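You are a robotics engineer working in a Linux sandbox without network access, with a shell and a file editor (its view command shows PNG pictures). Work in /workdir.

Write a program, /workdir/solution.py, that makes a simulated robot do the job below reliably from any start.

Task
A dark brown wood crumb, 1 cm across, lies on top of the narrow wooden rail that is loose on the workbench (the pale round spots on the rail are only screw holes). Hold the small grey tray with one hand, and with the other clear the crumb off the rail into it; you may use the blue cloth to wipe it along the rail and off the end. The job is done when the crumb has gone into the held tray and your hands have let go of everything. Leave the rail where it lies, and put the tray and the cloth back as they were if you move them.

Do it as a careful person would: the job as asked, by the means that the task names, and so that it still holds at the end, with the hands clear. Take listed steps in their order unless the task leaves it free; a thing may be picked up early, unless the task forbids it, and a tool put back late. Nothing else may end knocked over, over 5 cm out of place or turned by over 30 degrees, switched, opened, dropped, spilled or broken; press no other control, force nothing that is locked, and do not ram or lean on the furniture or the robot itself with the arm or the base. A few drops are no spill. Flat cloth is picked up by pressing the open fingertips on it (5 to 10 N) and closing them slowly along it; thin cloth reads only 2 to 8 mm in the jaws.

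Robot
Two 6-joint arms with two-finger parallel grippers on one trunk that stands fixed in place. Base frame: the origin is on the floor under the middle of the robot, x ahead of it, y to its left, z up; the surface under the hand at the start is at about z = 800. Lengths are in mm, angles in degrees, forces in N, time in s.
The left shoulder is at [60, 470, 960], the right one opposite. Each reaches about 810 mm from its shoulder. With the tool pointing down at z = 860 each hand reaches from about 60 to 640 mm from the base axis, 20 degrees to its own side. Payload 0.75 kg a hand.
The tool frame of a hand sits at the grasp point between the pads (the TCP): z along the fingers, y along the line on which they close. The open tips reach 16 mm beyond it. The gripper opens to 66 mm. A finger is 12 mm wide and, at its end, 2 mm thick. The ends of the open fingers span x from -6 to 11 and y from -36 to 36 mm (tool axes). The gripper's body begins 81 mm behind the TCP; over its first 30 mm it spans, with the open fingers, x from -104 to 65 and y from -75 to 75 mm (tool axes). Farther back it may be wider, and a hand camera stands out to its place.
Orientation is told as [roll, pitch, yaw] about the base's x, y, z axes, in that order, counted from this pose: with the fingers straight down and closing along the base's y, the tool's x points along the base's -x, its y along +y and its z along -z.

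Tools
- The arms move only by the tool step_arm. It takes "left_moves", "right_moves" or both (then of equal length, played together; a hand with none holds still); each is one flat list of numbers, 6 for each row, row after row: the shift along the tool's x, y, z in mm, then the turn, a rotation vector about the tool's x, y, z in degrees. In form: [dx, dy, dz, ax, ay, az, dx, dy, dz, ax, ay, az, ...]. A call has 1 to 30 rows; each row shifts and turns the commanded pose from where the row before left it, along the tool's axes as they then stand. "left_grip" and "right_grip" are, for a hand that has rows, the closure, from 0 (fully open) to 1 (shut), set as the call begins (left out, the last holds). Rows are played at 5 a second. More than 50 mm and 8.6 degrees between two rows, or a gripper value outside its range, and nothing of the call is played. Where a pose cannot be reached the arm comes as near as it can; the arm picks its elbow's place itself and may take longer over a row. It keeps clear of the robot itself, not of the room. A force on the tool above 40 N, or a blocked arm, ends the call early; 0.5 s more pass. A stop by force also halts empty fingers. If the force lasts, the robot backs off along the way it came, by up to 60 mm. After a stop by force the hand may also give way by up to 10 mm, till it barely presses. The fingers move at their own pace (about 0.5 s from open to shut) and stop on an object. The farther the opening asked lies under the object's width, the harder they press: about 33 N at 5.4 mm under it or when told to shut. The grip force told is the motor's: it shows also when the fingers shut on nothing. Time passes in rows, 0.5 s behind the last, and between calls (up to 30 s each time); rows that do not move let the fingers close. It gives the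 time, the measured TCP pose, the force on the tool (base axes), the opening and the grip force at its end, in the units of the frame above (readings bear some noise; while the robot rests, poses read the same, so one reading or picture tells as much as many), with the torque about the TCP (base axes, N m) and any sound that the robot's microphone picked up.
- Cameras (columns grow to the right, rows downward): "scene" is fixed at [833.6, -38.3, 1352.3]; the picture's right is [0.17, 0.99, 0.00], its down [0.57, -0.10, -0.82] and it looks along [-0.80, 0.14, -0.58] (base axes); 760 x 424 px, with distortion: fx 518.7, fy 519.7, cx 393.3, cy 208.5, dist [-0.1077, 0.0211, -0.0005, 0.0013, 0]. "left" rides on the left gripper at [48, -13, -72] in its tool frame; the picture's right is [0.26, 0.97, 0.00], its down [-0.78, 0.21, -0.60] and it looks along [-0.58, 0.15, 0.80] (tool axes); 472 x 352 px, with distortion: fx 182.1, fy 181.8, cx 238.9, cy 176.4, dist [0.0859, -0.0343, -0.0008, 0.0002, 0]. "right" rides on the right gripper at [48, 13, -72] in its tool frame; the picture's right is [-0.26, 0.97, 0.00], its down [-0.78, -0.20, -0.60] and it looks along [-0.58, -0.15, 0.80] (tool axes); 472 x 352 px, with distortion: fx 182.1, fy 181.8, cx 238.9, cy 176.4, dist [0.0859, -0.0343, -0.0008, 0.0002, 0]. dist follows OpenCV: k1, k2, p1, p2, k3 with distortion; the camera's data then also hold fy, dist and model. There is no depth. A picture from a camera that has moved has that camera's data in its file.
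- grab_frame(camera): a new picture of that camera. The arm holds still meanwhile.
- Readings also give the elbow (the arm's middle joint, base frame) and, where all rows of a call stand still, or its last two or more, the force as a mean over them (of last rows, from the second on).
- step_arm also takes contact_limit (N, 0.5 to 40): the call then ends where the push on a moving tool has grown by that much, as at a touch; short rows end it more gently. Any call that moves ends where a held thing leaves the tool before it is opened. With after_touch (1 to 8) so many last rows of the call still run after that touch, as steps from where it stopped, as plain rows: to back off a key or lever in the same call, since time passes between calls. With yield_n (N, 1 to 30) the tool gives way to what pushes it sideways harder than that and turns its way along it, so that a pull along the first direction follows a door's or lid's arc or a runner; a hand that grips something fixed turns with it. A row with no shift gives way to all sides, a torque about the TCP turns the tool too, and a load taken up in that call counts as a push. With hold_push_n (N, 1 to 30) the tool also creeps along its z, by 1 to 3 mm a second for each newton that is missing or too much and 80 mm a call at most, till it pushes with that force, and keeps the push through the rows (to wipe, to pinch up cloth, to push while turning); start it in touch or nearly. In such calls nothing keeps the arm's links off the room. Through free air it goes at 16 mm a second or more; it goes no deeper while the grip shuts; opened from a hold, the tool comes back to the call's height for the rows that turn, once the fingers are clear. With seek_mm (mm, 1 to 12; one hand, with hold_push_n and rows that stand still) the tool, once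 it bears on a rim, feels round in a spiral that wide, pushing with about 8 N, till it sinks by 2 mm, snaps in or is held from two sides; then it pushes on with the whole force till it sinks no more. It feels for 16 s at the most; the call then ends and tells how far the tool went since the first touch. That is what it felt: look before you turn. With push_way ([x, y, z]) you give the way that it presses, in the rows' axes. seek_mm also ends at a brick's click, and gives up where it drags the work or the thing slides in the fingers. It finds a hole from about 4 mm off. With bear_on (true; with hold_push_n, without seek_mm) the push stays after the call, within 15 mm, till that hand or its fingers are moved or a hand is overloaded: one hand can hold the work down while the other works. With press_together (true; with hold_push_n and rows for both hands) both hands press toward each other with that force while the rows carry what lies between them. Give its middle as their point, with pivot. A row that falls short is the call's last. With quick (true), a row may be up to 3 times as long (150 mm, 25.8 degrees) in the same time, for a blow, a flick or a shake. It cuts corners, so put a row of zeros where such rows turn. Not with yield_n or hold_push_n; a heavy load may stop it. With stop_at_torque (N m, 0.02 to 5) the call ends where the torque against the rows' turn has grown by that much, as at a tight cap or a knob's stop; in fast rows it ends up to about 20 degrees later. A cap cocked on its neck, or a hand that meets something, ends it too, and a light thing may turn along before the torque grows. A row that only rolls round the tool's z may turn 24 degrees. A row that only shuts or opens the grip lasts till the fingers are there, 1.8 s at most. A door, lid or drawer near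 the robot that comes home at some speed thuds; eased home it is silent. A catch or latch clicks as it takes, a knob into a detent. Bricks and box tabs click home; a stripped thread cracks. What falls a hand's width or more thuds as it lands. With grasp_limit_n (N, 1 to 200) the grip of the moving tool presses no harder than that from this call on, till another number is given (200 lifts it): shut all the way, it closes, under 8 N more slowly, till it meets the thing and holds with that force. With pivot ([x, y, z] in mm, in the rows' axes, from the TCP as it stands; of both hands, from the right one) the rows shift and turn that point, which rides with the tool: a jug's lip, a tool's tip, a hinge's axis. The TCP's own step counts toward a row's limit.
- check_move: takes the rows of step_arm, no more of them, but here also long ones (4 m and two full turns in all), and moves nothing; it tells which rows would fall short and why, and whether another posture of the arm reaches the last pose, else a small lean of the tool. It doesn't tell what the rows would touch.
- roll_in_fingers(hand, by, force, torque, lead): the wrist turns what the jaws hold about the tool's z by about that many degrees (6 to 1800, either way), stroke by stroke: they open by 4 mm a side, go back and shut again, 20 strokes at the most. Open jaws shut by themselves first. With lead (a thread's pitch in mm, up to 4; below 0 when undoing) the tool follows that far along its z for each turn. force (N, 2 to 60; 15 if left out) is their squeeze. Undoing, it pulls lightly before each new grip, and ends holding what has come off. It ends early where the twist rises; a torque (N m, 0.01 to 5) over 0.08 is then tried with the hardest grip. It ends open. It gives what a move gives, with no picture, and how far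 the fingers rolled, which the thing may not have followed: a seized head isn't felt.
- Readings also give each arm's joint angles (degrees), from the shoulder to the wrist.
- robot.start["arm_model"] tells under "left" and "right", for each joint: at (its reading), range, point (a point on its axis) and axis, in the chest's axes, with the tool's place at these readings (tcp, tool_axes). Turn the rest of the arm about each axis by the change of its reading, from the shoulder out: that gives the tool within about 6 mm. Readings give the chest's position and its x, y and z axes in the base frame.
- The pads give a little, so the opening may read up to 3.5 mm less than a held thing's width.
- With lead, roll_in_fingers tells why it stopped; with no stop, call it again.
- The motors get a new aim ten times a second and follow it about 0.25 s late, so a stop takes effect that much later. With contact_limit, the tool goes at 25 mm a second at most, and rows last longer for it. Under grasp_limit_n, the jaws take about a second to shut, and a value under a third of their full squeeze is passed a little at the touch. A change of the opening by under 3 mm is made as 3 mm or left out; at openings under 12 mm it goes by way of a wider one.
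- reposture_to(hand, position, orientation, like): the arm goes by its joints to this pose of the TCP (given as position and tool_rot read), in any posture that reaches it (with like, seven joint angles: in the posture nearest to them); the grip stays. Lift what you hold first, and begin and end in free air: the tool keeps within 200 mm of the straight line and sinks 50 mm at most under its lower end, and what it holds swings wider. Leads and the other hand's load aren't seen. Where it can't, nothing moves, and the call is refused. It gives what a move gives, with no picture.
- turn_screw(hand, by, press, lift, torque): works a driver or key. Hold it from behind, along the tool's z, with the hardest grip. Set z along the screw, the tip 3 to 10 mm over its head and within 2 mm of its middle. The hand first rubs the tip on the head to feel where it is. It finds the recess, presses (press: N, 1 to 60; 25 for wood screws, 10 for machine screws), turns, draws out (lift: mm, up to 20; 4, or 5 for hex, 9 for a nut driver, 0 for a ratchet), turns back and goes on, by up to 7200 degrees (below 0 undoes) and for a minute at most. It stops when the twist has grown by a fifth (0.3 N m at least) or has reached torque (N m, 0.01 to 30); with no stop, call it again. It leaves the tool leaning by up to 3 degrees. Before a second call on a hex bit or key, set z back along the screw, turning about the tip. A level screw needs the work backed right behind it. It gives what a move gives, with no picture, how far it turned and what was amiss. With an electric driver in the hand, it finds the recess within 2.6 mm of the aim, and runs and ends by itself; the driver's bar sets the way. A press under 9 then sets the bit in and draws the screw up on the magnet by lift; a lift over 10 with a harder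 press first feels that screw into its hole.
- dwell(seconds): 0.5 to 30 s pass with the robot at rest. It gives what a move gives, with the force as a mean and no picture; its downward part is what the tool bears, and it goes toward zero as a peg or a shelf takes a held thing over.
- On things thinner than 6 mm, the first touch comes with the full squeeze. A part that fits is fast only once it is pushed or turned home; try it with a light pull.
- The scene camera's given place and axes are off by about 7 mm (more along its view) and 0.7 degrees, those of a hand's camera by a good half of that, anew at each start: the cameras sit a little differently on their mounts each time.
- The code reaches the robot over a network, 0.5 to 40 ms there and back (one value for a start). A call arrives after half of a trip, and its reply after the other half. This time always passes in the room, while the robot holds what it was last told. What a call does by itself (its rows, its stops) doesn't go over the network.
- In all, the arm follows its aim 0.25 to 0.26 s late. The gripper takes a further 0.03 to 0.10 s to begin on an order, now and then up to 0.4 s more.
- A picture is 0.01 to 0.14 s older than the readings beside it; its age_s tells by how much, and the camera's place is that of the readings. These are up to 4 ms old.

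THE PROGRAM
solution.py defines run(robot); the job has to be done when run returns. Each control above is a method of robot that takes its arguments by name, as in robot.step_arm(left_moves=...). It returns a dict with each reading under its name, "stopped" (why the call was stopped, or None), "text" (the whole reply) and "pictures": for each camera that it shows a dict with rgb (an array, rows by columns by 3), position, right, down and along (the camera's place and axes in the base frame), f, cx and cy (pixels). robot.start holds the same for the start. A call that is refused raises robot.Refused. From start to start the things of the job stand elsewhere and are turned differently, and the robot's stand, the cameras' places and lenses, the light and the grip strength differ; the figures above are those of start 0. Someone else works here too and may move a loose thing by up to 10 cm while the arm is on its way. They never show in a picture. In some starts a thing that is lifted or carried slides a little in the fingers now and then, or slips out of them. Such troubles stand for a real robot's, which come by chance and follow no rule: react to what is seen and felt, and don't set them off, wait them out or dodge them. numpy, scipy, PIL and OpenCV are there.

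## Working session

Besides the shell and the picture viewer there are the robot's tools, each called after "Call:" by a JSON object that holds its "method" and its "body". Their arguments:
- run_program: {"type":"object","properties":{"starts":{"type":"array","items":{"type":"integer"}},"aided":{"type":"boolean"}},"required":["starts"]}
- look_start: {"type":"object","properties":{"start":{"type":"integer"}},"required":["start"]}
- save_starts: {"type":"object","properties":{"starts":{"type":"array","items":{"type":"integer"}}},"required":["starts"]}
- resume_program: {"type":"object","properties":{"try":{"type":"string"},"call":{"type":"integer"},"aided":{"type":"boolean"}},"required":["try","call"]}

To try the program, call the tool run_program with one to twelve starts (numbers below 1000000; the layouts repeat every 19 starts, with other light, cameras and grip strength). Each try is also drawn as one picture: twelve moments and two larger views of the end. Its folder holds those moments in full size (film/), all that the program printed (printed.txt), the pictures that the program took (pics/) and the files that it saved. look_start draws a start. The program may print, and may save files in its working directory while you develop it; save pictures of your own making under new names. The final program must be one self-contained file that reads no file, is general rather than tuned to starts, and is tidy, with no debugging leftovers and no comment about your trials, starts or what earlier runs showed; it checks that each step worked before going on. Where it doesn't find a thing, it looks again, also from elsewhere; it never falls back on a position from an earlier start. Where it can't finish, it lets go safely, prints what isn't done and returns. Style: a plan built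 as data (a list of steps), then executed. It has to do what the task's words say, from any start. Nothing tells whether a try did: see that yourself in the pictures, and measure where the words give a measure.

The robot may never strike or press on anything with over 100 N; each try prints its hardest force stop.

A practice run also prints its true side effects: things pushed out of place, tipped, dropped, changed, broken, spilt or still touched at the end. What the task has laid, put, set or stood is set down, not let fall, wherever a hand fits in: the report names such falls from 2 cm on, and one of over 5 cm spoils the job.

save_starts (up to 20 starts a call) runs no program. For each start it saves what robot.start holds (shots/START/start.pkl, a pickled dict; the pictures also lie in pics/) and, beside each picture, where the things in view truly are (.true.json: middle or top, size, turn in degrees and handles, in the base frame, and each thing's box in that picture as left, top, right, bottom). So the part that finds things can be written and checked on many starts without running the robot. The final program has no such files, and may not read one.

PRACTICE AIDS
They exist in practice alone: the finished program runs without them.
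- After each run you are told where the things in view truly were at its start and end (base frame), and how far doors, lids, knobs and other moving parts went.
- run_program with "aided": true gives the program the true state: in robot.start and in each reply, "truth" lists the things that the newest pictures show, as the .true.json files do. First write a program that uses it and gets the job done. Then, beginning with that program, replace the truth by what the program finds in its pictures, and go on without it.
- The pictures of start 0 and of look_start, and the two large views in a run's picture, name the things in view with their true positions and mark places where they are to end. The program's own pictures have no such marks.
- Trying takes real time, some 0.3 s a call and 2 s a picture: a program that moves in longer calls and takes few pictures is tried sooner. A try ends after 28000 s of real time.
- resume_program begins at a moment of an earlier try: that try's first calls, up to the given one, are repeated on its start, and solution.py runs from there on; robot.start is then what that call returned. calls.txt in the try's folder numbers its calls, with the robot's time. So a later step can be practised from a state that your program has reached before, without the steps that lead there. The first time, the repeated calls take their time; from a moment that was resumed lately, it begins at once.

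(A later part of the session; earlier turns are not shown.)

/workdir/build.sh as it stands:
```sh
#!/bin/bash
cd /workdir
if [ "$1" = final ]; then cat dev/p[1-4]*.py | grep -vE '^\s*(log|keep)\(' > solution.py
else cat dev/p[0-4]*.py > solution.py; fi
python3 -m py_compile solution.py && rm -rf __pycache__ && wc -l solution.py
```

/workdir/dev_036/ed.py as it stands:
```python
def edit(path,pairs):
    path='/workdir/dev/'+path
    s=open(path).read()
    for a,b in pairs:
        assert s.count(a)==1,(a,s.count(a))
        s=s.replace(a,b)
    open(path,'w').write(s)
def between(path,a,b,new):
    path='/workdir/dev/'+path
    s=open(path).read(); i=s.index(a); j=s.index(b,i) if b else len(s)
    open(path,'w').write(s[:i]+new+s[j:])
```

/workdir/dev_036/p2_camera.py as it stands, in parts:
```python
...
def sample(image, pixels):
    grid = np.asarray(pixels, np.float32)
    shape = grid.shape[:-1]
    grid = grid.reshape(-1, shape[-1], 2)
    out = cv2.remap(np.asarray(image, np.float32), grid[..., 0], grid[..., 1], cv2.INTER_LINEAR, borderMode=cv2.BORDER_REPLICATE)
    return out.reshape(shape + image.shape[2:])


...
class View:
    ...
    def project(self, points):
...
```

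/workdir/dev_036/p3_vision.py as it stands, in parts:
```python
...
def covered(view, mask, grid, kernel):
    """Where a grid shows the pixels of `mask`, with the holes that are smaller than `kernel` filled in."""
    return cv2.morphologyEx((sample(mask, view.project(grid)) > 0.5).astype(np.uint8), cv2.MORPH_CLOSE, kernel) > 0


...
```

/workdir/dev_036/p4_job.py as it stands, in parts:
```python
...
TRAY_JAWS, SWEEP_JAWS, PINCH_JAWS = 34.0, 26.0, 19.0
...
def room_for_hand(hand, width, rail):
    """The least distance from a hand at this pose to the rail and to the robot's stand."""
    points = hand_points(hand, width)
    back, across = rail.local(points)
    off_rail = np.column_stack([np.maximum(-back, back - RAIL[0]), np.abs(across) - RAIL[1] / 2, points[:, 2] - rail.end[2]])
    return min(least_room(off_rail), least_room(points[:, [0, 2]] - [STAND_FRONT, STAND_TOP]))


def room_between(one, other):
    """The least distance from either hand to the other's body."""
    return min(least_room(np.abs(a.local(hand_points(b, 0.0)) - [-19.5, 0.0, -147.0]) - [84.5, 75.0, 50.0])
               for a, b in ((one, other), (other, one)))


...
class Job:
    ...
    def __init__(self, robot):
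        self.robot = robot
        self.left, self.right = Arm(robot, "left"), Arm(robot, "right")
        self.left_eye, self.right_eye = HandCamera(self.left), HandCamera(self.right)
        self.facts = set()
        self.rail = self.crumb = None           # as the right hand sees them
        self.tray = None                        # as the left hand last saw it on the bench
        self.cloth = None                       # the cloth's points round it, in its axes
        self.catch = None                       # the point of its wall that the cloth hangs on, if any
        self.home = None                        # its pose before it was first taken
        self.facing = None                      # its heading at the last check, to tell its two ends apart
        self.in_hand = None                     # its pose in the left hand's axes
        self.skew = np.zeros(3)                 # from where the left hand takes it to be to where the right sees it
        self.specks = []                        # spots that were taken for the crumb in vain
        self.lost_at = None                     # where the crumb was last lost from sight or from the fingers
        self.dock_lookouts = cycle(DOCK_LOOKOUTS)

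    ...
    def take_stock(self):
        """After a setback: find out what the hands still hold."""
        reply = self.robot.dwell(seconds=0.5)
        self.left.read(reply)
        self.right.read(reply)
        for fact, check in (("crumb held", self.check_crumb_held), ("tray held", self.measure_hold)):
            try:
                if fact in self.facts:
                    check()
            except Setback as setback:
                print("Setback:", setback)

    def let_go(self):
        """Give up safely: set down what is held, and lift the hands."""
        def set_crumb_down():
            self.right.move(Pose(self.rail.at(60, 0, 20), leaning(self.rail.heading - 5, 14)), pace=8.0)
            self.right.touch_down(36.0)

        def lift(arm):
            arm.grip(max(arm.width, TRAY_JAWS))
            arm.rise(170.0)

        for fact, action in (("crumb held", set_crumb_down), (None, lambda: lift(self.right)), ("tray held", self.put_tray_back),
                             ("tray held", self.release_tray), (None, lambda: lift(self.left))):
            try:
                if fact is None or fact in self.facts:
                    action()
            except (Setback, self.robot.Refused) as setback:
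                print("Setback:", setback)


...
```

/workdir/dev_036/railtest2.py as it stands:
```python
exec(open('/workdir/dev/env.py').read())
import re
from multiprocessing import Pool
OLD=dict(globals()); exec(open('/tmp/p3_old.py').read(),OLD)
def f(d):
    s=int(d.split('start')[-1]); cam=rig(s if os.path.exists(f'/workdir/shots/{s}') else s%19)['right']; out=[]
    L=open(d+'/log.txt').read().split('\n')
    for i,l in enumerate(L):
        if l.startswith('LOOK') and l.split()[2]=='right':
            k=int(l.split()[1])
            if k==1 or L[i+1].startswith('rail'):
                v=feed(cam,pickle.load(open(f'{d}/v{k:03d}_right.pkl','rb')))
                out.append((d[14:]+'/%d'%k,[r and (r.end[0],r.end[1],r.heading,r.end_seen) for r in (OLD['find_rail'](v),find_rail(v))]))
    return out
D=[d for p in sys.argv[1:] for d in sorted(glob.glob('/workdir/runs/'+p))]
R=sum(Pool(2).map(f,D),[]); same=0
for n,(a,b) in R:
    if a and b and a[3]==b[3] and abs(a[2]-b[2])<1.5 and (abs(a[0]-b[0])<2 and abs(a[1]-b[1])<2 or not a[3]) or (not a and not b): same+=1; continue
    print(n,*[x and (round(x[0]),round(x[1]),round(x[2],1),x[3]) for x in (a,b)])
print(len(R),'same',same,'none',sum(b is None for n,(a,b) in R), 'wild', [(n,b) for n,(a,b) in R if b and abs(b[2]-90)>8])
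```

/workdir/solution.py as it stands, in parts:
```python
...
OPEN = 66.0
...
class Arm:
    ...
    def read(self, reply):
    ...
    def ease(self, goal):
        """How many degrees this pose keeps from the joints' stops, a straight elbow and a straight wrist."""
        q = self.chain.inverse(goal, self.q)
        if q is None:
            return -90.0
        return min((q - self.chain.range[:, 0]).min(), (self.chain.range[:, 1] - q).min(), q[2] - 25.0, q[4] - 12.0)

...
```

Call:
{"method": "run_program", "body": {"starts": [212,213,214,215,216,217,218,224,226,243,245,264]}}

```text
start 212: the program ran to its end; ended at 115 s after 104 calls; force stops 0; side effects: none; picture: runs/037_start212/film.png
truly, at the start (base frame, mm): screw tray middle [345.0, 69.0, 816.0], turned 6.0 degrees; bung chip middle [470.0, -30.0, 840.0], turned 90.0 degrees; aft toe rail middle [470.0, -300.0, 819.0], turned 90.0 degrees; spare pack release button middle [523.0, -390.0, 825.0], slid to -0.0 (shut 0.0, open 4.0); flat pry bar middle [675.0, -131.0, 812.0], turned 90.0 degrees; microfibre cloth middle [499.0, 401.0, 803.0], its own corners [[686.0, 256.0, 804.0], [643.0, 577.0, 803.0], [323.0, 540.0, 804.0], [365.0, 220.0, 803.0]], 100% lying open; battery pack middle [580.0, -390.0, 822.0], turned 180.0 degrees
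truly, at the end (base frame, mm): screw tray middle [342.0, 66.0, 816.0], turned 7.0 degrees; bung chip middle [340.0, 27.0, 806.0], turned -150.0 degrees; aft toe rail middle [469.0, -300.0, 819.0], turned 90.0 degrees; flat pry bar middle [675.0, -131.0, 812.0], turned 90.0 degrees; spare pack release button middle [523.0, -390.0, 825.0], slid to -0.0 (shut 0.0, open 4.0); battery pack middle [580.0, -390.0, 822.0], turned 180.0 degrees; microfibre cloth middle [499.0, 401.0, 803.0], its own corners [[686.0, 256.0, 804.0], [643.0, 577.0, 803.0], [323.0, 540.0, 804.0], [365.0, 220.0, 803.0]], 100% lying open; forward toe rail middle [738.0, -352.0, 819.0], turned 90.0 degrees; battery charger middle [610.0, -535.0, 824.0], turned 90.0 degrees
truly, parts that move: spare pack release button slides from 0 (shut) to 4 (open) mm: -0 at the start, -0 to -0 on the way, -0 at the end
Done: the crumb is in the tray, and the tray is back in its place.

start 213: the program ran to its end; ended at 124 s after 108 calls; force stops 0; side effects: none; picture: runs/037_start213/film.png
truly, at the start (base frame, mm): screw tray middle [286.0, 102.0, 816.0], turned 39.0 degrees; bung chip middle [420.0, -30.0, 840.0], turned 90.0 degrees; microfibre cloth middle [449.0, 401.0, 803.0], its own corners [[636.0, 256.0, 804.0], [593.0, 577.0, 803.0], [273.0, 540.0, 804.0], [315.0, 220.0, 803.0]], 100% lying open; aft toe rail middle [420.0, -300.0, 819.0], turned 90.0 degrees; flat pry bar middle [625.0, -131.0, 812.0], turned 90.0 degrees; toe rail screw middle [688.0, 293.0, 807.0], turned 90.0 degrees; toe rail screw middle [688.0, 62.0, 807.0], turned 90.0 degrees; spare pack release button middle [473.0, -390.0, 825.0], slid to -0.0 (shut 0.0, open 4.0); sanding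 block middle [755.0, 310.0, 815.0], turned 92.0 degrees; battery pack middle [530.0, -390.0, 822.0], turned 180.0 degrees; long screwdriver middle [745.0, 19.0, 813.0], turned -92.0 degrees; toe rail screw middle [688.0, 523.0, 807.0], turned 90.0 degrees
truly, at the end (base frame, mm): screw tray middle [288.0, 99.0, 816.0], turned 39.0 degrees; bung chip middle [265.0, 84.0, 807.0], turned -34.0 degrees; aft toe rail middle [420.0, -301.0, 819.0], turned 90.0 degrees; flat pry bar middle [625.0, -131.0, 812.0], turned 90.0 degrees; spare pack release button middle [473.0, -390.0, 825.0], slid to -0.0 (shut 0.0, open 4.0); battery pack middle [530.0, -390.0, 822.0], turned 180.0 degrees; microfibre cloth middle [449.0, 401.0, 803.0], its own corners [[636.0, 256.0, 804.0], [593.0, 577.0, 803.0], [273.0, 540.0, 804.0], [315.0, 220.0, 803.0]], 100% lying open; forward toe rail middle [688.0, -352.0, 819.0], turned 90.0 degrees; toe rail screw middle [688.0, 62.0, 807.0], turned 90.0 degrees; battery charger middle [560.0, -535.0, 824.0], turned 90.0 degrees; rubber mallet middle [795.0, -390.0, 825.0], turned 93.0 degrees
truly, parts that move: spare pack release button slides from 0 (shut) to 4 (open) mm: -0 at the start, -0 to -0 on the way, -0 at the end
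Done: the crumb is in the tray, and the tray is back in its place.

start 214: the program ran to its end; ended at 126 s after 109 calls; force stops 0; side effects: none; picture: runs/037_start214/film.png
truly, at the start (base frame, mm): screw tray middle [312.0, 17.0, 816.0], turned 24.0 degrees; bung chip middle [420.0, -30.0, 840.0], turned 90.0 degrees; aft toe rail middle [420.0, -300.0, 819.0], turned 90.0 degrees; microfibre cloth middle [449.0, 401.0, 803.0], its own corners [[636.0, 256.0, 804.0], [593.0, 577.0, 803.0], [273.0, 540.0, 804.0], [315.0, 220.0, 803.0]], 100% lying open; toe rail screw middle [688.0, 62.0, 807.0], turned 90.0 degrees; spare pack release button middle [473.0, -390.0, 825.0], slid to -0.0 (shut 0.0, open 4.0); flat pry bar middle [625.0, -131.0, 812.0], turned 90.0 degrees; toe rail screw middle [688.0, 293.0, 807.0], turned 90.0 degrees
truly, at the end (base frame, mm): screw tray middle [310.0, 15.0, 816.0], turned 24.0 degrees; bung chip middle [287.0, -5.0, 807.0], turned 36.0 degrees; aft toe rail middle [419.0, -300.0, 819.0], turned 90.0 degrees; flat pry bar middle [625.0, -131.0, 812.0], turned 90.0 degrees; spare pack release button middle [473.0, -390.0, 825.0], slid to -0.0 (shut 0.0, open 4.0); battery pack middle [530.0, -390.0, 822.0], turned 180.0 degrees; forward toe rail middle [688.0, -352.0, 819.0], turned 90.0 degrees; microfibre cloth middle [449.0, 401.0, 803.0], its own corners [[636.0, 256.0, 804.0], [593.0, 577.0, 803.0], [273.0, 540.0, 804.0], [315.0, 220.0, 803.0]], 100% lying open; toe rail screw middle [688.0, 62.0, 807.0], turned 90.0 degrees; battery charger middle [560.0, -535.0, 824.0], turned 90.0 degrees; rubber mallet middle [795.0, -390.0, 825.0], turned 93.0 degrees
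truly, parts that move: spare pack release button slides from 0 (shut) to 4 (open) mm: -0 at the start, -0 to -0 on the way, -0 at the end
Done: the crumb is in the tray, and the tray is back in its place.

start 215: the program ran to its end; ended at 118 s after 108 calls; force stops 0; side effects: none; picture: runs/037_start215/film.png
truly, at the start (base frame, mm): screw tray middle [567.0, 106.0, 816.0], turned -83.0 degrees; bung chip middle [470.0, -30.0, 840.0], turned 90.0 degrees; aft toe rail middle [470.0, -300.0, 819.0], turned 90.0 degrees; microfibre cloth middle [499.0, 401.0, 803.0], its own corners [[686.0, 256.0, 804.0], [643.0, 577.0, 803.0], [323.0, 540.0, 804.0], [365.0, 220.0, 803.0]], 100% lying open; spare pack release button middle [523.0, -390.0, 825.0], slid to -0.0 (shut 0.0, open 4.0); flat pry bar middle [675.0, -131.0, 812.0], turned 90.0 degrees; battery pack middle [580.0, -390.0, 822.0], turned 180.0 degrees
truly, at the end (base frame, mm): screw tray middle [570.0, 106.0, 816.0], turned -83.0 degrees; bung chip middle [562.0, 69.0, 806.0], turned -119.0 degrees; aft toe rail middle [470.0, -302.0, 819.0], turned 90.0 degrees; toe rail screw middle [738.0, 293.0, 807.0], turned 90.0 degrees; flat pry bar middle [675.0, -131.0, 812.0], turned 90.0 degrees; spare pack release button middle [523.0, -390.0, 825.0], slid to -0.0 (shut 0.0, open 4.0); microfibre cloth middle [499.0, 401.0, 803.0], its own corners [[686.0, 256.0, 804.0], [643.0, 577.0, 803.0], [323.0, 540.0, 804.0], [365.0, 220.0, 803.0]], 100% lying open; battery pack middle [580.0, -390.0, 822.0], turned 180.0 degrees; long screwdriver middle [795.0, 19.0, 813.0], turned -92.0 degrees; forward toe rail middle [738.0, -352.0, 819.0], turned 90.0 degrees; battery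 charger middle [610.0, -535.0, 824.0], turned 90.0 degrees; rubber mallet middle [845.0, -390.0, 825.0], turned 93.0 degrees
truly, parts that move: spare pack release button slides from 0 (shut) to 4 (open) mm: -0 at the start, -0 to -0 on the way, -0 at the end
Done: the crumb is in the tray, and the tray is back in its place.

start 216: the program ran to its end; ended at 140 s after 141 calls; force stops 0; side effects: none; picture: runs/037_start216/film.png
truly, at the start (base frame, mm): screw tray middle [381.0, 132.0, 816.0], turned -49.0 degrees; aft toe rail middle [420.0, -300.0, 819.0], turned 90.0 degrees; microfibre cloth middle [449.0, 401.0, 803.0], its own corners [[636.0, 256.0, 804.0], [593.0, 577.0, 803.0], [273.0, 540.0, 804.0], [315.0, 220.0, 803.0]], 100% lying open; flat pry bar middle [625.0, -131.0, 812.0], turned 90.0 degrees
truly, at the end (base frame, mm): screw tray middle [384.0, 129.0, 816.0], turned -48.0 degrees; bung chip middle [358.0, 110.0, 806.0], turned 49.0 degrees; aft toe rail middle [420.0, -299.0, 819.0], turned 90.0 degrees; flat pry bar middle [625.0, -131.0, 812.0], turned 90.0 degrees; microfibre cloth middle [449.0, 401.0, 803.0], its own corners [[636.0, 256.0, 804.0], [593.0, 577.0, 803.0], [273.0, 540.0, 804.0], [315.0, 220.0, 803.0]], 100% lying open; spare pack release button middle [473.0, -390.0, 825.0], slid to -0.0 (shut 0.0, open 4.0); battery pack middle [530.0, -390.0, 822.0], turned 180.0 degrees; forward toe rail middle [688.0, -352.0, 819.0], turned 90.0 degrees; toe rail screw middle [688.0, 293.0, 807.0], turned 90.0 degrees; toe rail screw middle [688.0, 62.0, 807.0], turned 90.0 degrees; battery charger middle [560.0, -535.0, 824.0], turned 90.0 degrees; rubber mallet middle [795.0, -390.0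, 825.0], turned 93.0 degrees; long screwdriver middle [745.0, 19.0, 813.0], turned -92.0 degrees; sanding block middle [755.0, 310.0, 815.0], turned 92.0 degrees
truly, parts that move: spare pack release button slides from 0 (shut) to 4 (open) mm: -0 at the start, -0 to -0 on the way, -0 at the end
Setback (sweep the crumb into the tray): the crumb has moved
Done: the crumb is in the tray, and the tray is back in its place.

start 217: the program ran to its end; ended at 111 s after 111 calls; force stops 0; side effects: none; picture: runs/037_start217/film.png
truly, at the start (base frame, mm): screw tray middle [430.0, 104.0, 816.0], turned -93.0 degrees; bung chip middle [420.0, -30.0, 840.0], turned 90.0 degrees; aft toe rail middle [420.0, -300.0, 819.0], turned 90.0 degrees; microfibre cloth middle [449.0, 401.0, 803.0], its own corners [[636.0, 256.0, 804.0], [593.0, 577.0, 803.0], [273.0, 540.0, 804.0], [315.0, 220.0, 803.0]], 100% lying open; flat pry bar middle [625.0, -131.0, 812.0], turned 90.0 degrees; battery pack middle [530.0, -390.0, 822.0], turned 180.0 degrees; toe rail screw middle [688.0, 62.0, 807.0], turned 90.0 degrees; toe rail screw middle [688.0, 293.0, 807.0], turned 90.0 degrees
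truly, at the end (base frame, mm): screw tray middle [441.0, 106.0, 816.0], turned -93.0 degrees; bung chip middle [429.0, 69.0, 806.0], turned -168.0 degrees; aft toe rail middle [420.0, -302.0, 819.0], turned 90.0 degrees; flat pry bar middle [625.0, -131.0, 812.0], turned 90.0 degrees; microfibre cloth middle [449.0, 401.0, 803.0], its own corners [[636.0, 256.0, 804.0], [593.0, 577.0, 803.0], [273.0, 540.0, 804.0], [315.0, 220.0, 803.0]], 100% lying open; spare pack release button middle [473.0, -390.0, 825.0], slid to -0.0 (shut 0.0, open 4.0); battery pack middle [530.0, -390.0, 822.0], turned 180.0 degrees; toe rail screw middle [688.0, 293.0, 807.0], turned 90.0 degrees; forward toe rail middle [688.0, -352.0, 819.0], turned 90.0 degrees; sanding block middle [755.0, 310.0, 815.0], turned 92.0 degrees; battery charger middle [560.0, -535.0, 824.0], turned 90.0 degrees
truly, parts that move: spare pack release button slides from 0 (shut) to 4 (open) mm: -0 at the start, -0 to -0 on the way, -0 at the end
Done: the crumb is in the tray, and the tray is back in its place.

start 218: the program ran to its end; ended at 122 s after 113 calls; force stops 0; side effects: none; picture: runs/037_start218/film.png
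truly, at the start (base frame, mm): screw tray middle [364.0, 63.0, 816.0], turned -53.0 degrees; microfibre cloth middle [499.0, 351.0, 803.0], its own corners [[686.0, 206.0, 804.0], [643.0, 527.0, 803.0], [323.0, 490.0, 804.0], [365.0, 170.0, 803.0]], 100% lying open; toe rail screw middle [738.0, 243.0, 807.0], turned 90.0 degrees; aft toe rail middle [470.0, -350.0, 819.0], turned 90.0 degrees; sanding block middle [805.0, 260.0, 815.0], turned 92.0 degrees; toe rail screw middle [738.0, 473.0, 807.0], turned 90.0 degrees
truly, at the end (base frame, mm): screw tray middle [365.0, 61.0, 816.0], turned -53.0 degrees; bung chip middle [329.0, 46.0, 807.0], turned -109.0 degrees; aft toe rail middle [470.0, -352.0, 819.0], turned 90.0 degrees; flat pry bar middle [675.0, -181.0, 812.0], turned 90.0 degrees; spare pack release button middle [523.0, -440.0, 825.0], slid to -0.0 (shut 0.0, open 4.0); battery pack middle [580.0, -440.0, 822.0], turned 180.0 degrees; microfibre cloth middle [499.0, 351.0, 803.0], its own corners [[686.0, 206.0, 804.0], [643.0, 527.0, 803.0], [323.0, 490.0, 804.0], [365.0, 170.0, 803.0]], 100% lying open; forward toe rail middle [738.0, -402.0, 819.0], turned 90.0 degrees; battery charger middle [610.0, -585.0, 824.0], turned 90.0 degrees; toe rail screw middle [738.0, 243.0, 807.0], turned 90.0 degrees
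truly, parts that move: spare pack release button slides from 0 (shut) to 4 (open) mm: -0 at the start, -0 to -0 on the way, -0 at the end
Done: the crumb is in the tray, and the tray is back in its place.

start 224: the program ran to its end; ended at 115 s after 100 calls; force stops 0; side effects: none; picture: runs/037_start224/film.png
truly, at the start (base frame, mm): screw tray middle [328.0, 136.0, 816.0], turned -102.0 degrees; bung chip middle [420.0, -80.0, 840.0], turned 90.0 degrees; microfibre cloth middle [449.0, 350.0, 803.0], its own corners [[637.0, 206.0, 804.0], [593.0, 527.0, 803.0], [272.0, 488.0, 804.0], [318.0, 170.0, 807.0]], 100% lying open; aft toe rail middle [420.0, -350.0, 819.0], turned 90.0 degrees; flat pry bar middle [625.0, -181.0, 812.0], turned 90.0 degrees
truly, at the end (base frame, mm): screw tray middle [327.0, 132.0, 816.0], turned -102.0 degrees; bung chip middle [321.0, 104.0, 806.0], turned 135.0 degrees; aft toe rail middle [420.0, -350.0, 819.0], turned 90.0 degrees; microfibre cloth middle [448.0, 346.0, 803.0], its own corners [[633.0, 203.0, 805.0], [590.0, 524.0, 803.0], [270.0, 481.0, 804.0], [319.0, 165.0, 807.0]], 100% lying open; flat pry bar middle [625.0, -181.0, 812.0], turned 90.0 degrees; spare pack release button middle [473.0, -440.0, 825.0], slid to -0.0 (shut 0.0, open 4.0); battery pack middle [530.0, -440.0, 822.0], turned -180.0 degrees; forward toe rail middle [688.0, -402.0, 819.0], turned 90.0 degrees; toe rail screw middle [688.0, 243.0, 807.0], turned 90.0 degrees; battery charger middle [560.0, -585.0, 824.0], turned 90.0 degrees
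truly, parts that move: spare pack release button slides from 0 (shut) to 4 (open) mm: -0 at the start, -0 to -0 on the way, -0 at the end
Setback (pick the crumb off the rail): the crumb has moved
Setback (pick the crumb off the rail): the crumb is not where it was seen
Done: the crumb is in the tray, and the tray is back in its place.

start 226: the program ran to its end; ended at 104 s after 80 calls; force stops 0; side effects: none; picture: runs/037_start226/film.png
truly, at the start (base frame, mm): screw tray middle [323.0, 132.0, 816.0], turned 24.0 degrees; microfibre cloth middle [449.0, 350.0, 803.0], its own corners [[636.0, 206.0, 804.0], [593.0, 527.0, 803.0], [272.0, 489.0, 804.0], [316.0, 172.0, 807.0]], 100% lying open; aft toe rail middle [420.0, -350.0, 819.0], turned 90.0 degrees; toe rail screw middle [688.0, 243.0, 807.0], turned 90.0 degrees; flat pry bar middle [625.0, -181.0, 812.0], turned 90.0 degrees
truly, at the end (base frame, mm): screw tray middle [315.0, 143.0, 818.0], turned 24.0 degrees; bung chip middle [292.0, 130.0, 808.0], turned 33.0 degrees; aft toe rail middle [420.0, -349.0, 819.0], turned 90.0 degrees; microfibre cloth middle [444.0, 343.0, 803.0], its own corners [[625.0, 200.0, 805.0], [585.0, 522.0, 803.0], [266.0, 470.0, 804.0], [318.0, 188.0, 812.0]], 97% lying open; flat pry bar middle [625.0, -181.0, 812.0], turned 90.0 degrees; spare pack release button middle [473.0, -440.0, 825.0], slid to -0.0 (shut 0.0, open 4.0); battery pack middle [530.0, -440.0, 822.0], turned 180.0 degrees; forward toe rail middle [688.0, -402.0, 819.0], turned 90.0 degrees; toe rail screw middle [688.0, 12.0, 807.0], turned 90.0 degrees; toe rail screw middle [688.0, 243.0, 807.0], turned 90.0 degrees; battery charger middle [560.0,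 -585.0, 824.0], turned 90.0 degrees; long screwdriver middle [745.0, -31.0, 813.0], turned -92.0 degrees
truly, parts that move: spare pack release button slides from 0 (shut) to 4 (open) mm: -0 at the start, -0 to -0 on the way, -0 at the end
Done: the crumb is in the tray, and the tray is back in its place.

start 243: the program ran to its end; ended at 95 s after 83 calls; force stops 0; side effects: none; picture: runs/037_start243/film.png
truly, at the start (base frame, mm): screw tray middle [328.0, 136.0, 816.0], turned -102.0 degrees; microfibre cloth middle [449.0, 350.0, 803.0], its own corners [[637.0, 206.0, 804.0], [593.0, 527.0, 803.0], [272.0, 488.0, 804.0], [318.0, 170.0, 807.0]], 100% lying open; aft toe rail middle [420.0, -350.0, 819.0], turned 90.0 degrees; flat pry bar middle [625.0, -181.0, 812.0], turned 90.0 degrees; toe rail screw middle [688.0, 243.0, 807.0], turned 90.0 degrees
truly, at the end (base frame, mm): screw tray middle [328.0, 133.0, 816.0], turned -101.0 degrees; bung chip middle [322.0, 109.0, 806.0], turned 84.0 degrees; aft toe rail middle [420.0, -349.0, 819.0], turned 90.0 degrees; microfibre cloth middle [448.0, 346.0, 803.0], its own corners [[632.0, 203.0, 805.0], [591.0, 524.0, 803.0], [270.0, 483.0, 804.0], [321.0, 166.0, 807.0]], 100% lying open; flat pry bar middle [625.0, -181.0, 812.0], turned 90.0 degrees; spare pack release button middle [473.0, -440.0, 825.0], slid to -0.0 (shut 0.0, open 4.0); battery pack middle [530.0, -440.0, 822.0], turned 180.0 degrees; forward toe rail middle [688.0, -402.0, 819.0], turned 90.0 degrees; toe rail screw middle [688.0, 12.0, 807.0], turned 90.0 degrees; battery charger middle [560.0, -585.0, 824.0], turned 90.0 degrees; rubber mallet middle [795.0, -440.0, 825.0], turned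 93.0 degrees
truly, parts that move: spare pack release button slides from 0 (shut) to 4 (open) mm: -0 at the start, -0 to -0 on the way, -0 at the end
Done: the crumb is in the tray, and the tray is back in its place.

start 245: the program ran to its end; ended at 105 s after 83 calls; force stops 0; side effects: none; picture: runs/037_start245/film.png
truly, at the start (base frame, mm): screw tray middle [323.0, 132.0, 816.0], turned 24.0 degrees; bung chip middle [420.0, -80.0, 840.0], turned 90.0 degrees; aft toe rail middle [420.0, -350.0, 819.0], turned 90.0 degrees; microfibre cloth middle [449.0, 350.0, 803.0], its own corners [[636.0, 206.0, 804.0], [593.0, 527.0, 803.0], [272.0, 489.0, 804.0], [316.0, 172.0, 807.0]], 100% lying open; flat pry bar middle [625.0, -181.0, 812.0], turned 90.0 degrees; spare pack release button middle [473.0, -440.0, 825.0], slid to -0.0 (shut 0.0, open 4.0); battery pack middle [530.0, -440.0, 822.0], turned 180.0 degrees; toe rail screw middle [688.0, 12.0, 807.0], turned 90.0 degrees; toe rail screw middle [688.0, 243.0, 807.0], turned 90.0 degrees
truly, at the end (base frame, mm): screw tray middle [325.0, 127.0, 816.0], turned 26.0 degrees; bung chip middle [300.0, 115.0, 806.0], turned 34.0 degrees; aft toe rail middle [420.0, -349.0, 819.0], turned 90.0 degrees; microfibre cloth middle [445.0, 341.0, 803.0], its own corners [[628.0, 201.0, 805.0], [583.0, 522.0, 803.0], [265.0, 466.0, 804.0], [319.0, 168.0, 810.0]], 99% lying open; flat pry bar middle [625.0, -181.0, 812.0], turned 90.0 degrees; spare pack release button middle [473.0, -440.0, 825.0], slid to -0.0 (shut 0.0, open 4.0); battery pack middle [530.0, -440.0, 822.0], turned 180.0 degrees; forward toe rail middle [688.0, -402.0, 819.0], turned 90.0 degrees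; toe rail screw middle [688.0, 12.0, 807.0], turned 90.0 degrees; battery charger middle [560.0, -585.0, 824.0], turned 90.0 degrees; rubber mallet middle [795.0, -440.0, 825.0], turned 93.0 degrees
truly, parts that move: spare pack release button slides from 0 (shut) to 4 (open) mm: -0 at the start, -0 to -0 on the way, -0 at the end
Done: the crumb is in the tray, and the tray is back in its place.

start 264: the program ran to its end; ended at 102 s after 79 calls; force stops 0; side effects: none; picture: runs/037_start264/film.png
truly, at the start (base frame, mm): screw tray middle [323.0, 132.0, 816.0], turned 24.0 degrees; bung chip middle [420.0, -80.0, 840.0], turned 90.0 degrees; microfibre cloth middle [449.0, 351.0, 803.0], its own corners [[636.0, 206.0, 804.0], [593.0, 527.0, 803.0], [272.0, 489.0, 804.0], [316.0, 172.0, 807.0]], 100% lying open; aft toe rail middle [420.0, -350.0, 819.0], turned 90.0 degrees; flat pry bar middle [625.0, -181.0, 812.0], turned 90.0 degrees; toe rail screw middle [688.0, 12.0, 807.0], turned 90.0 degrees; toe rail screw middle [688.0, 243.0, 807.0], turned 90.0 degrees; spare pack release button middle [473.0, -440.0, 825.0], slid to -0.0 (shut 0.0, open 4.0)
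truly, at the end (base frame, mm): screw tray middle [323.0, 131.0, 816.0], turned 26.0 degrees; bung chip middle [297.0, 121.0, 806.0], turned 35.0 degrees; aft toe rail middle [420.0, -349.0, 819.0], turned 90.0 degrees; microfibre cloth middle [448.0, 347.0, 803.0], its own corners [[629.0, 203.0, 805.0], [590.0, 525.0, 803.0], [270.0, 478.0, 804.0], [323.0, 175.0, 820.0]], 100% lying open; flat pry bar middle [625.0, -181.0, 812.0], turned 90.0 degrees; spare pack release button middle [473.0, -440.0, 825.0], slid to -0.0 (shut 0.0, open 4.0); battery pack middle [530.0, -440.0, 822.0], turned -180.0 degrees; forward toe rail middle [688.0, -402.0, 819.0], turned 90.0 degrees; toe rail screw middle [688.0, 12.0, 807.0], turned 90.0 degrees; rubber mallet middle [795.0, -440.0, 825.0], turned 93.0 degrees; battery charger middle [560.0, -585.0, 824.0], turned 90.0 degrees; long screwdriver middle [745.0, -31.0, 813.0], turned -92.0 degrees
truly, parts that move: spare pack release button slides from 0 (shut) to 4 (open) mm: -0 at the start, -0 to -0 on the way, -0 at the end
Done: the crumb is in the tray, and the tray is back in its place.
```

```bash
cd /workdir; ./build.sh final; awk 'length>132{print NR": "$0}' solution.py; echo; sed -n '/^def run/,$p' solution.py; grep -n "#" solution.py | grep -v -- "----" | cut -c1-170
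```

```text
1398 solution.py
375:         pixels, ahead = (view.project(view.origin + (np.vstack(P) - self.mount_p - shift[..., None, :]) @ view.hand.R.T) for P in (points, ahead))
382:         shifts = np.stack(np.meshgrid(across, across, np.arange(-9, 9.1, 2.25)), -1).reshape(-1, 3) @ np.array([up, np.cross(back, up), back])
386:             score = score + np.clip(sample(view.light, pixels + 2 * normals) - sample(view.light, pixels - 2 * normals), -0.3, 0.5).mean(1)
544:     return covered(view, view.bench, grid, np.ones((1, gap), np.uint8)) | covered(view, view.bench, grid, np.ones((gap, 1), np.uint8))
821:         room = min(room_for_hand(hand, PINCH_JAWS, rail) + 6.0, room_for_hand(start, PINCH_JAWS, rail), room_between(hand, other_hand) / 3)
836:         return min(arm.ease(hand), room_for_hand(hand, OPEN, rail), room_between(hand, other_hand), 30.0) - abs(twist) / 10 - lean / 8
852: TRAY_FACTS = {"tray found", "tray held", "tray brought", "tray down", "tray at the end", "tray slid", "tray in the way", "tray aside"}
949:         return [lookout for lookout, pose in zip(lookouts, poses) if self.right.ease(pose) > 0 and room_between(pose, self.left.pose) > 45]

def run(robot):
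    job, tried = Job(robot), Counter()
    while True:
        due = [step for step in PLAN if job.facts.issuperset(step.given) and job.facts.isdisjoint(step.unless)]
        if not due:
            print("Done: the crumb is in the tray, and the tray is back in its place.")
            return
        step = due[0]
        tried[step.name] += 1
        if tried[step.name] > step.tries:
            job.let_go()
            print("Not done: could not %s." % step.name, *[lack for fact, lack in GOALS.items() if fact not in job.facts])
            return
        try:
            step.action(job)
        except (Setback, robot.Refused) as setback:
            print("Setback (%s): %s" % (step.name, setback))
            job.take_stock()
21:TIP = np.array([0.0, 0.0, 16.0])        # from the TCP to the fingertips, in tool axes
439:    # Coarse: a cloud of trial poses is drawn together round those that have tray inside and none outside.
451:    # Fine: least squares on the edges that lie near the outline.
686:TRAY_LIFT, TRAY_PITCH = 18.0, 6.0       # the tray when carried, and when held against the rail
687:CARRY_HEIGHT = 64.0                     # of a pinched crumb over the bench
688:WAITING_GAP = 48.0                      # between the rail's end and the tray, before the two are lined up
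689:BLADE = np.array([3.6, -SWEEP_JAWS / 2, 0.0])   # the middle of the sweeping fingertip's edge, in tool axes
692:DROP = np.array([-32.0, 0.0, -22.0])    # where a pinched crumb is let go, in the axes of the tray's mouth
693:STAND_FRONT, STAND_TOP = 195.0, 865.0   # the robot's own stand
848:# These are counted from the rail's end: back along it, across it, and up from its top.
864:        self.rail = self.crumb = None           # as the right hand sees them
865:        self.tray = None                        # as the left hand last saw it on the bench
866:        self.cloth = None                       # the cloth's points round it, in its axes
867:        self.catch = None                       # the point of its wall that the cloth hangs on, if any
868:        self.home = None                        # its pose before it was first taken
869:        self.facing = None                      # its heading at the last check, to tell its two ends apart
870:        self.in_hand = None                     # its pose in the left hand's axes
871:        self.skew = np.zeros(3)                 # from where the left hand takes it to be to where the right sees it
872:        self.specks = []                        # spots that were taken for the crumb in vain
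873:        self.lost_at = None                     # where the crumb was last lost from sight or from the fingers
884:    # -- looking
1007:    # -- moving
1086:    # -- the steps
1358:# A step is due when all the facts under `given` hold and none under `unless`. The first step that is due
1359:# is done next, so after a setback the plan goes on from wherever the checks have put it.
```

```bash
cd /workdir; cat > /tmp/e.py <<'E'
exec(open('/workdir/dev/ed.py').read())
edit('p2_camera.py',[
('''        pixels, ahead = (view.project(view.origin + (np.vstack(P) - self.mount_p - shift[..., None, :]) @ view.hand.R.T) for P in (points, ahead))
''','''        seat = self.mount_p + shift[..., None, :]
        pixels, ahead = (view.project(view.origin + (np.vstack(P) - seat) @ view.hand.R.T) for P in (points, ahead))
'''),
('''        shifts = np.stack(np.meshgrid(across, across, np.arange(-9, 9.1, 2.25)), -1).reshape(-1, 3) @ np.array([up, np.cross(back, up), back])
''','''        steps = np.stack(np.meshgrid(across, across, np.arange(-9, 9.1, 2.25)), -1).reshape(-1, 3)
        shifts = steps @ np.array([up, np.cross(back, up), back])
'''),
('''            score = score + np.clip(sample(view.light, pixels + 2 * normals) - sample(view.light, pixels - 2 * normals), -0.3, 0.5).mean(1)
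''','''            contrast = sample(view.light, pixels + 2 * normals) - sample(view.light, pixels - 2 * normals)
            score = score + np.clip(contrast, -0.3, 0.5).mean(1)
''')])
edit('p3_vision.py',[
('''    return covered(view, view.bench, grid, np.ones((1, gap), np.uint8)) | covered(view, view.bench, grid, np.ones((gap, 1), np.uint8))
''','''    kernel = np.ones((1, gap), np.uint8)
    return covered(view, view.bench, grid, kernel) | covered(view, view.bench, grid, kernel.T)
''')])
edit('p4_job.py',[
('''        room = min(room_for_hand(hand, PINCH_JAWS, rail) + 6.0, room_for_hand(start, PINCH_JAWS, rail), room_between(hand, other_hand) / 3)
''','''        room = min(room_for_hand(hand, PINCH_JAWS, rail) + 6.0, room_for_hand(start, PINCH_JAWS, rail),
                   room_between(hand, other_hand) / 3)
'''),
('''        return min(arm.ease(hand), room_for_hand(hand, OPEN, rail), room_between(hand, other_hand), 30.0) - abs(twist) / 10 - lean / 8
''','''        worst = min(arm.ease(hand), room_for_hand(hand, OPEN, rail), room_between(hand, other_hand), 30.0)
        return worst - abs(twist) / 10 - lean / 8
'''),
('''"tray at the end", "tray slid", "tray in the way", "tray aside"}''','''"tray at the end", "tray slid",
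              "tray in the way", "tray aside"}'''),
('''        return [lookout for lookout, pose in zip(lookouts, poses) if self.right.ease(pose) > 0 and room_between(pose, self.left.pose) > 45]
''','''        return [lookout for lookout, pose in zip(lookouts, poses)
                if self.right.ease(pose) > 0 and room_between(pose, self.left.pose) > 45]
'''),
('''        self.robot = robot
        self.left, self.right = Arm''','''        self.robot = robot
        self.setbacks = (Setback, robot.Refused, ValueError, IndexError, cv2.error)     # an unusable picture is one too
        self.left, self.right = Arm'''),
('''            except Setback as setback:
                print("Setback:", setback)''','''            except self.setbacks as setback:
                print("Setback:", setback)'''),
('''            except (Setback, self.robot.Refused) as setback:''','''            except self.setbacks as setback:'''),
('''        except (Setback, robot.Refused) as setback:''','''        except job.setbacks as setback:'''),
])
E
python3 /tmp/e.py; python3 /tmp/m.py; python3 dev/railtest2.py 2>&1 | tail -4 | cut -c1-200; ./build.sh final; awk 'length>132' solution.py | wc -l; grep -nE "^\s*(log|keep)\(|truth|pickle|open\(" solution.py; md5sum solution.py; cp solution.py /workdir/final_038.py
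```

```text
0 [ 48.8 -13.1 -88.2] [-57.7  15.4  80.2] [ 2.2 -1.3 -2.5]
1 [ 48.4 -12.6 -88.4] [-57.6  15.3  80.3] [-2.3 -0.4 -3.5]
2 [ 48.9 -12.7 -88. ] [-57.7  15.4  80.2] [ 0.4  2.5 -1.9]
3 [ 47.9 -12.9 -88.3] [-57.6  15.4  80.3] [-3.3 -1.   2. ]
117 [ 48.3 -12.3 -87.9] [-57.5  15.3  80.3] [-1.9  4.3 -0.8]
0 same 0 none 0 wild []
1407 solution.py
0
4f602174ffe4874aa8f54a171ac725cc  solution.py
```

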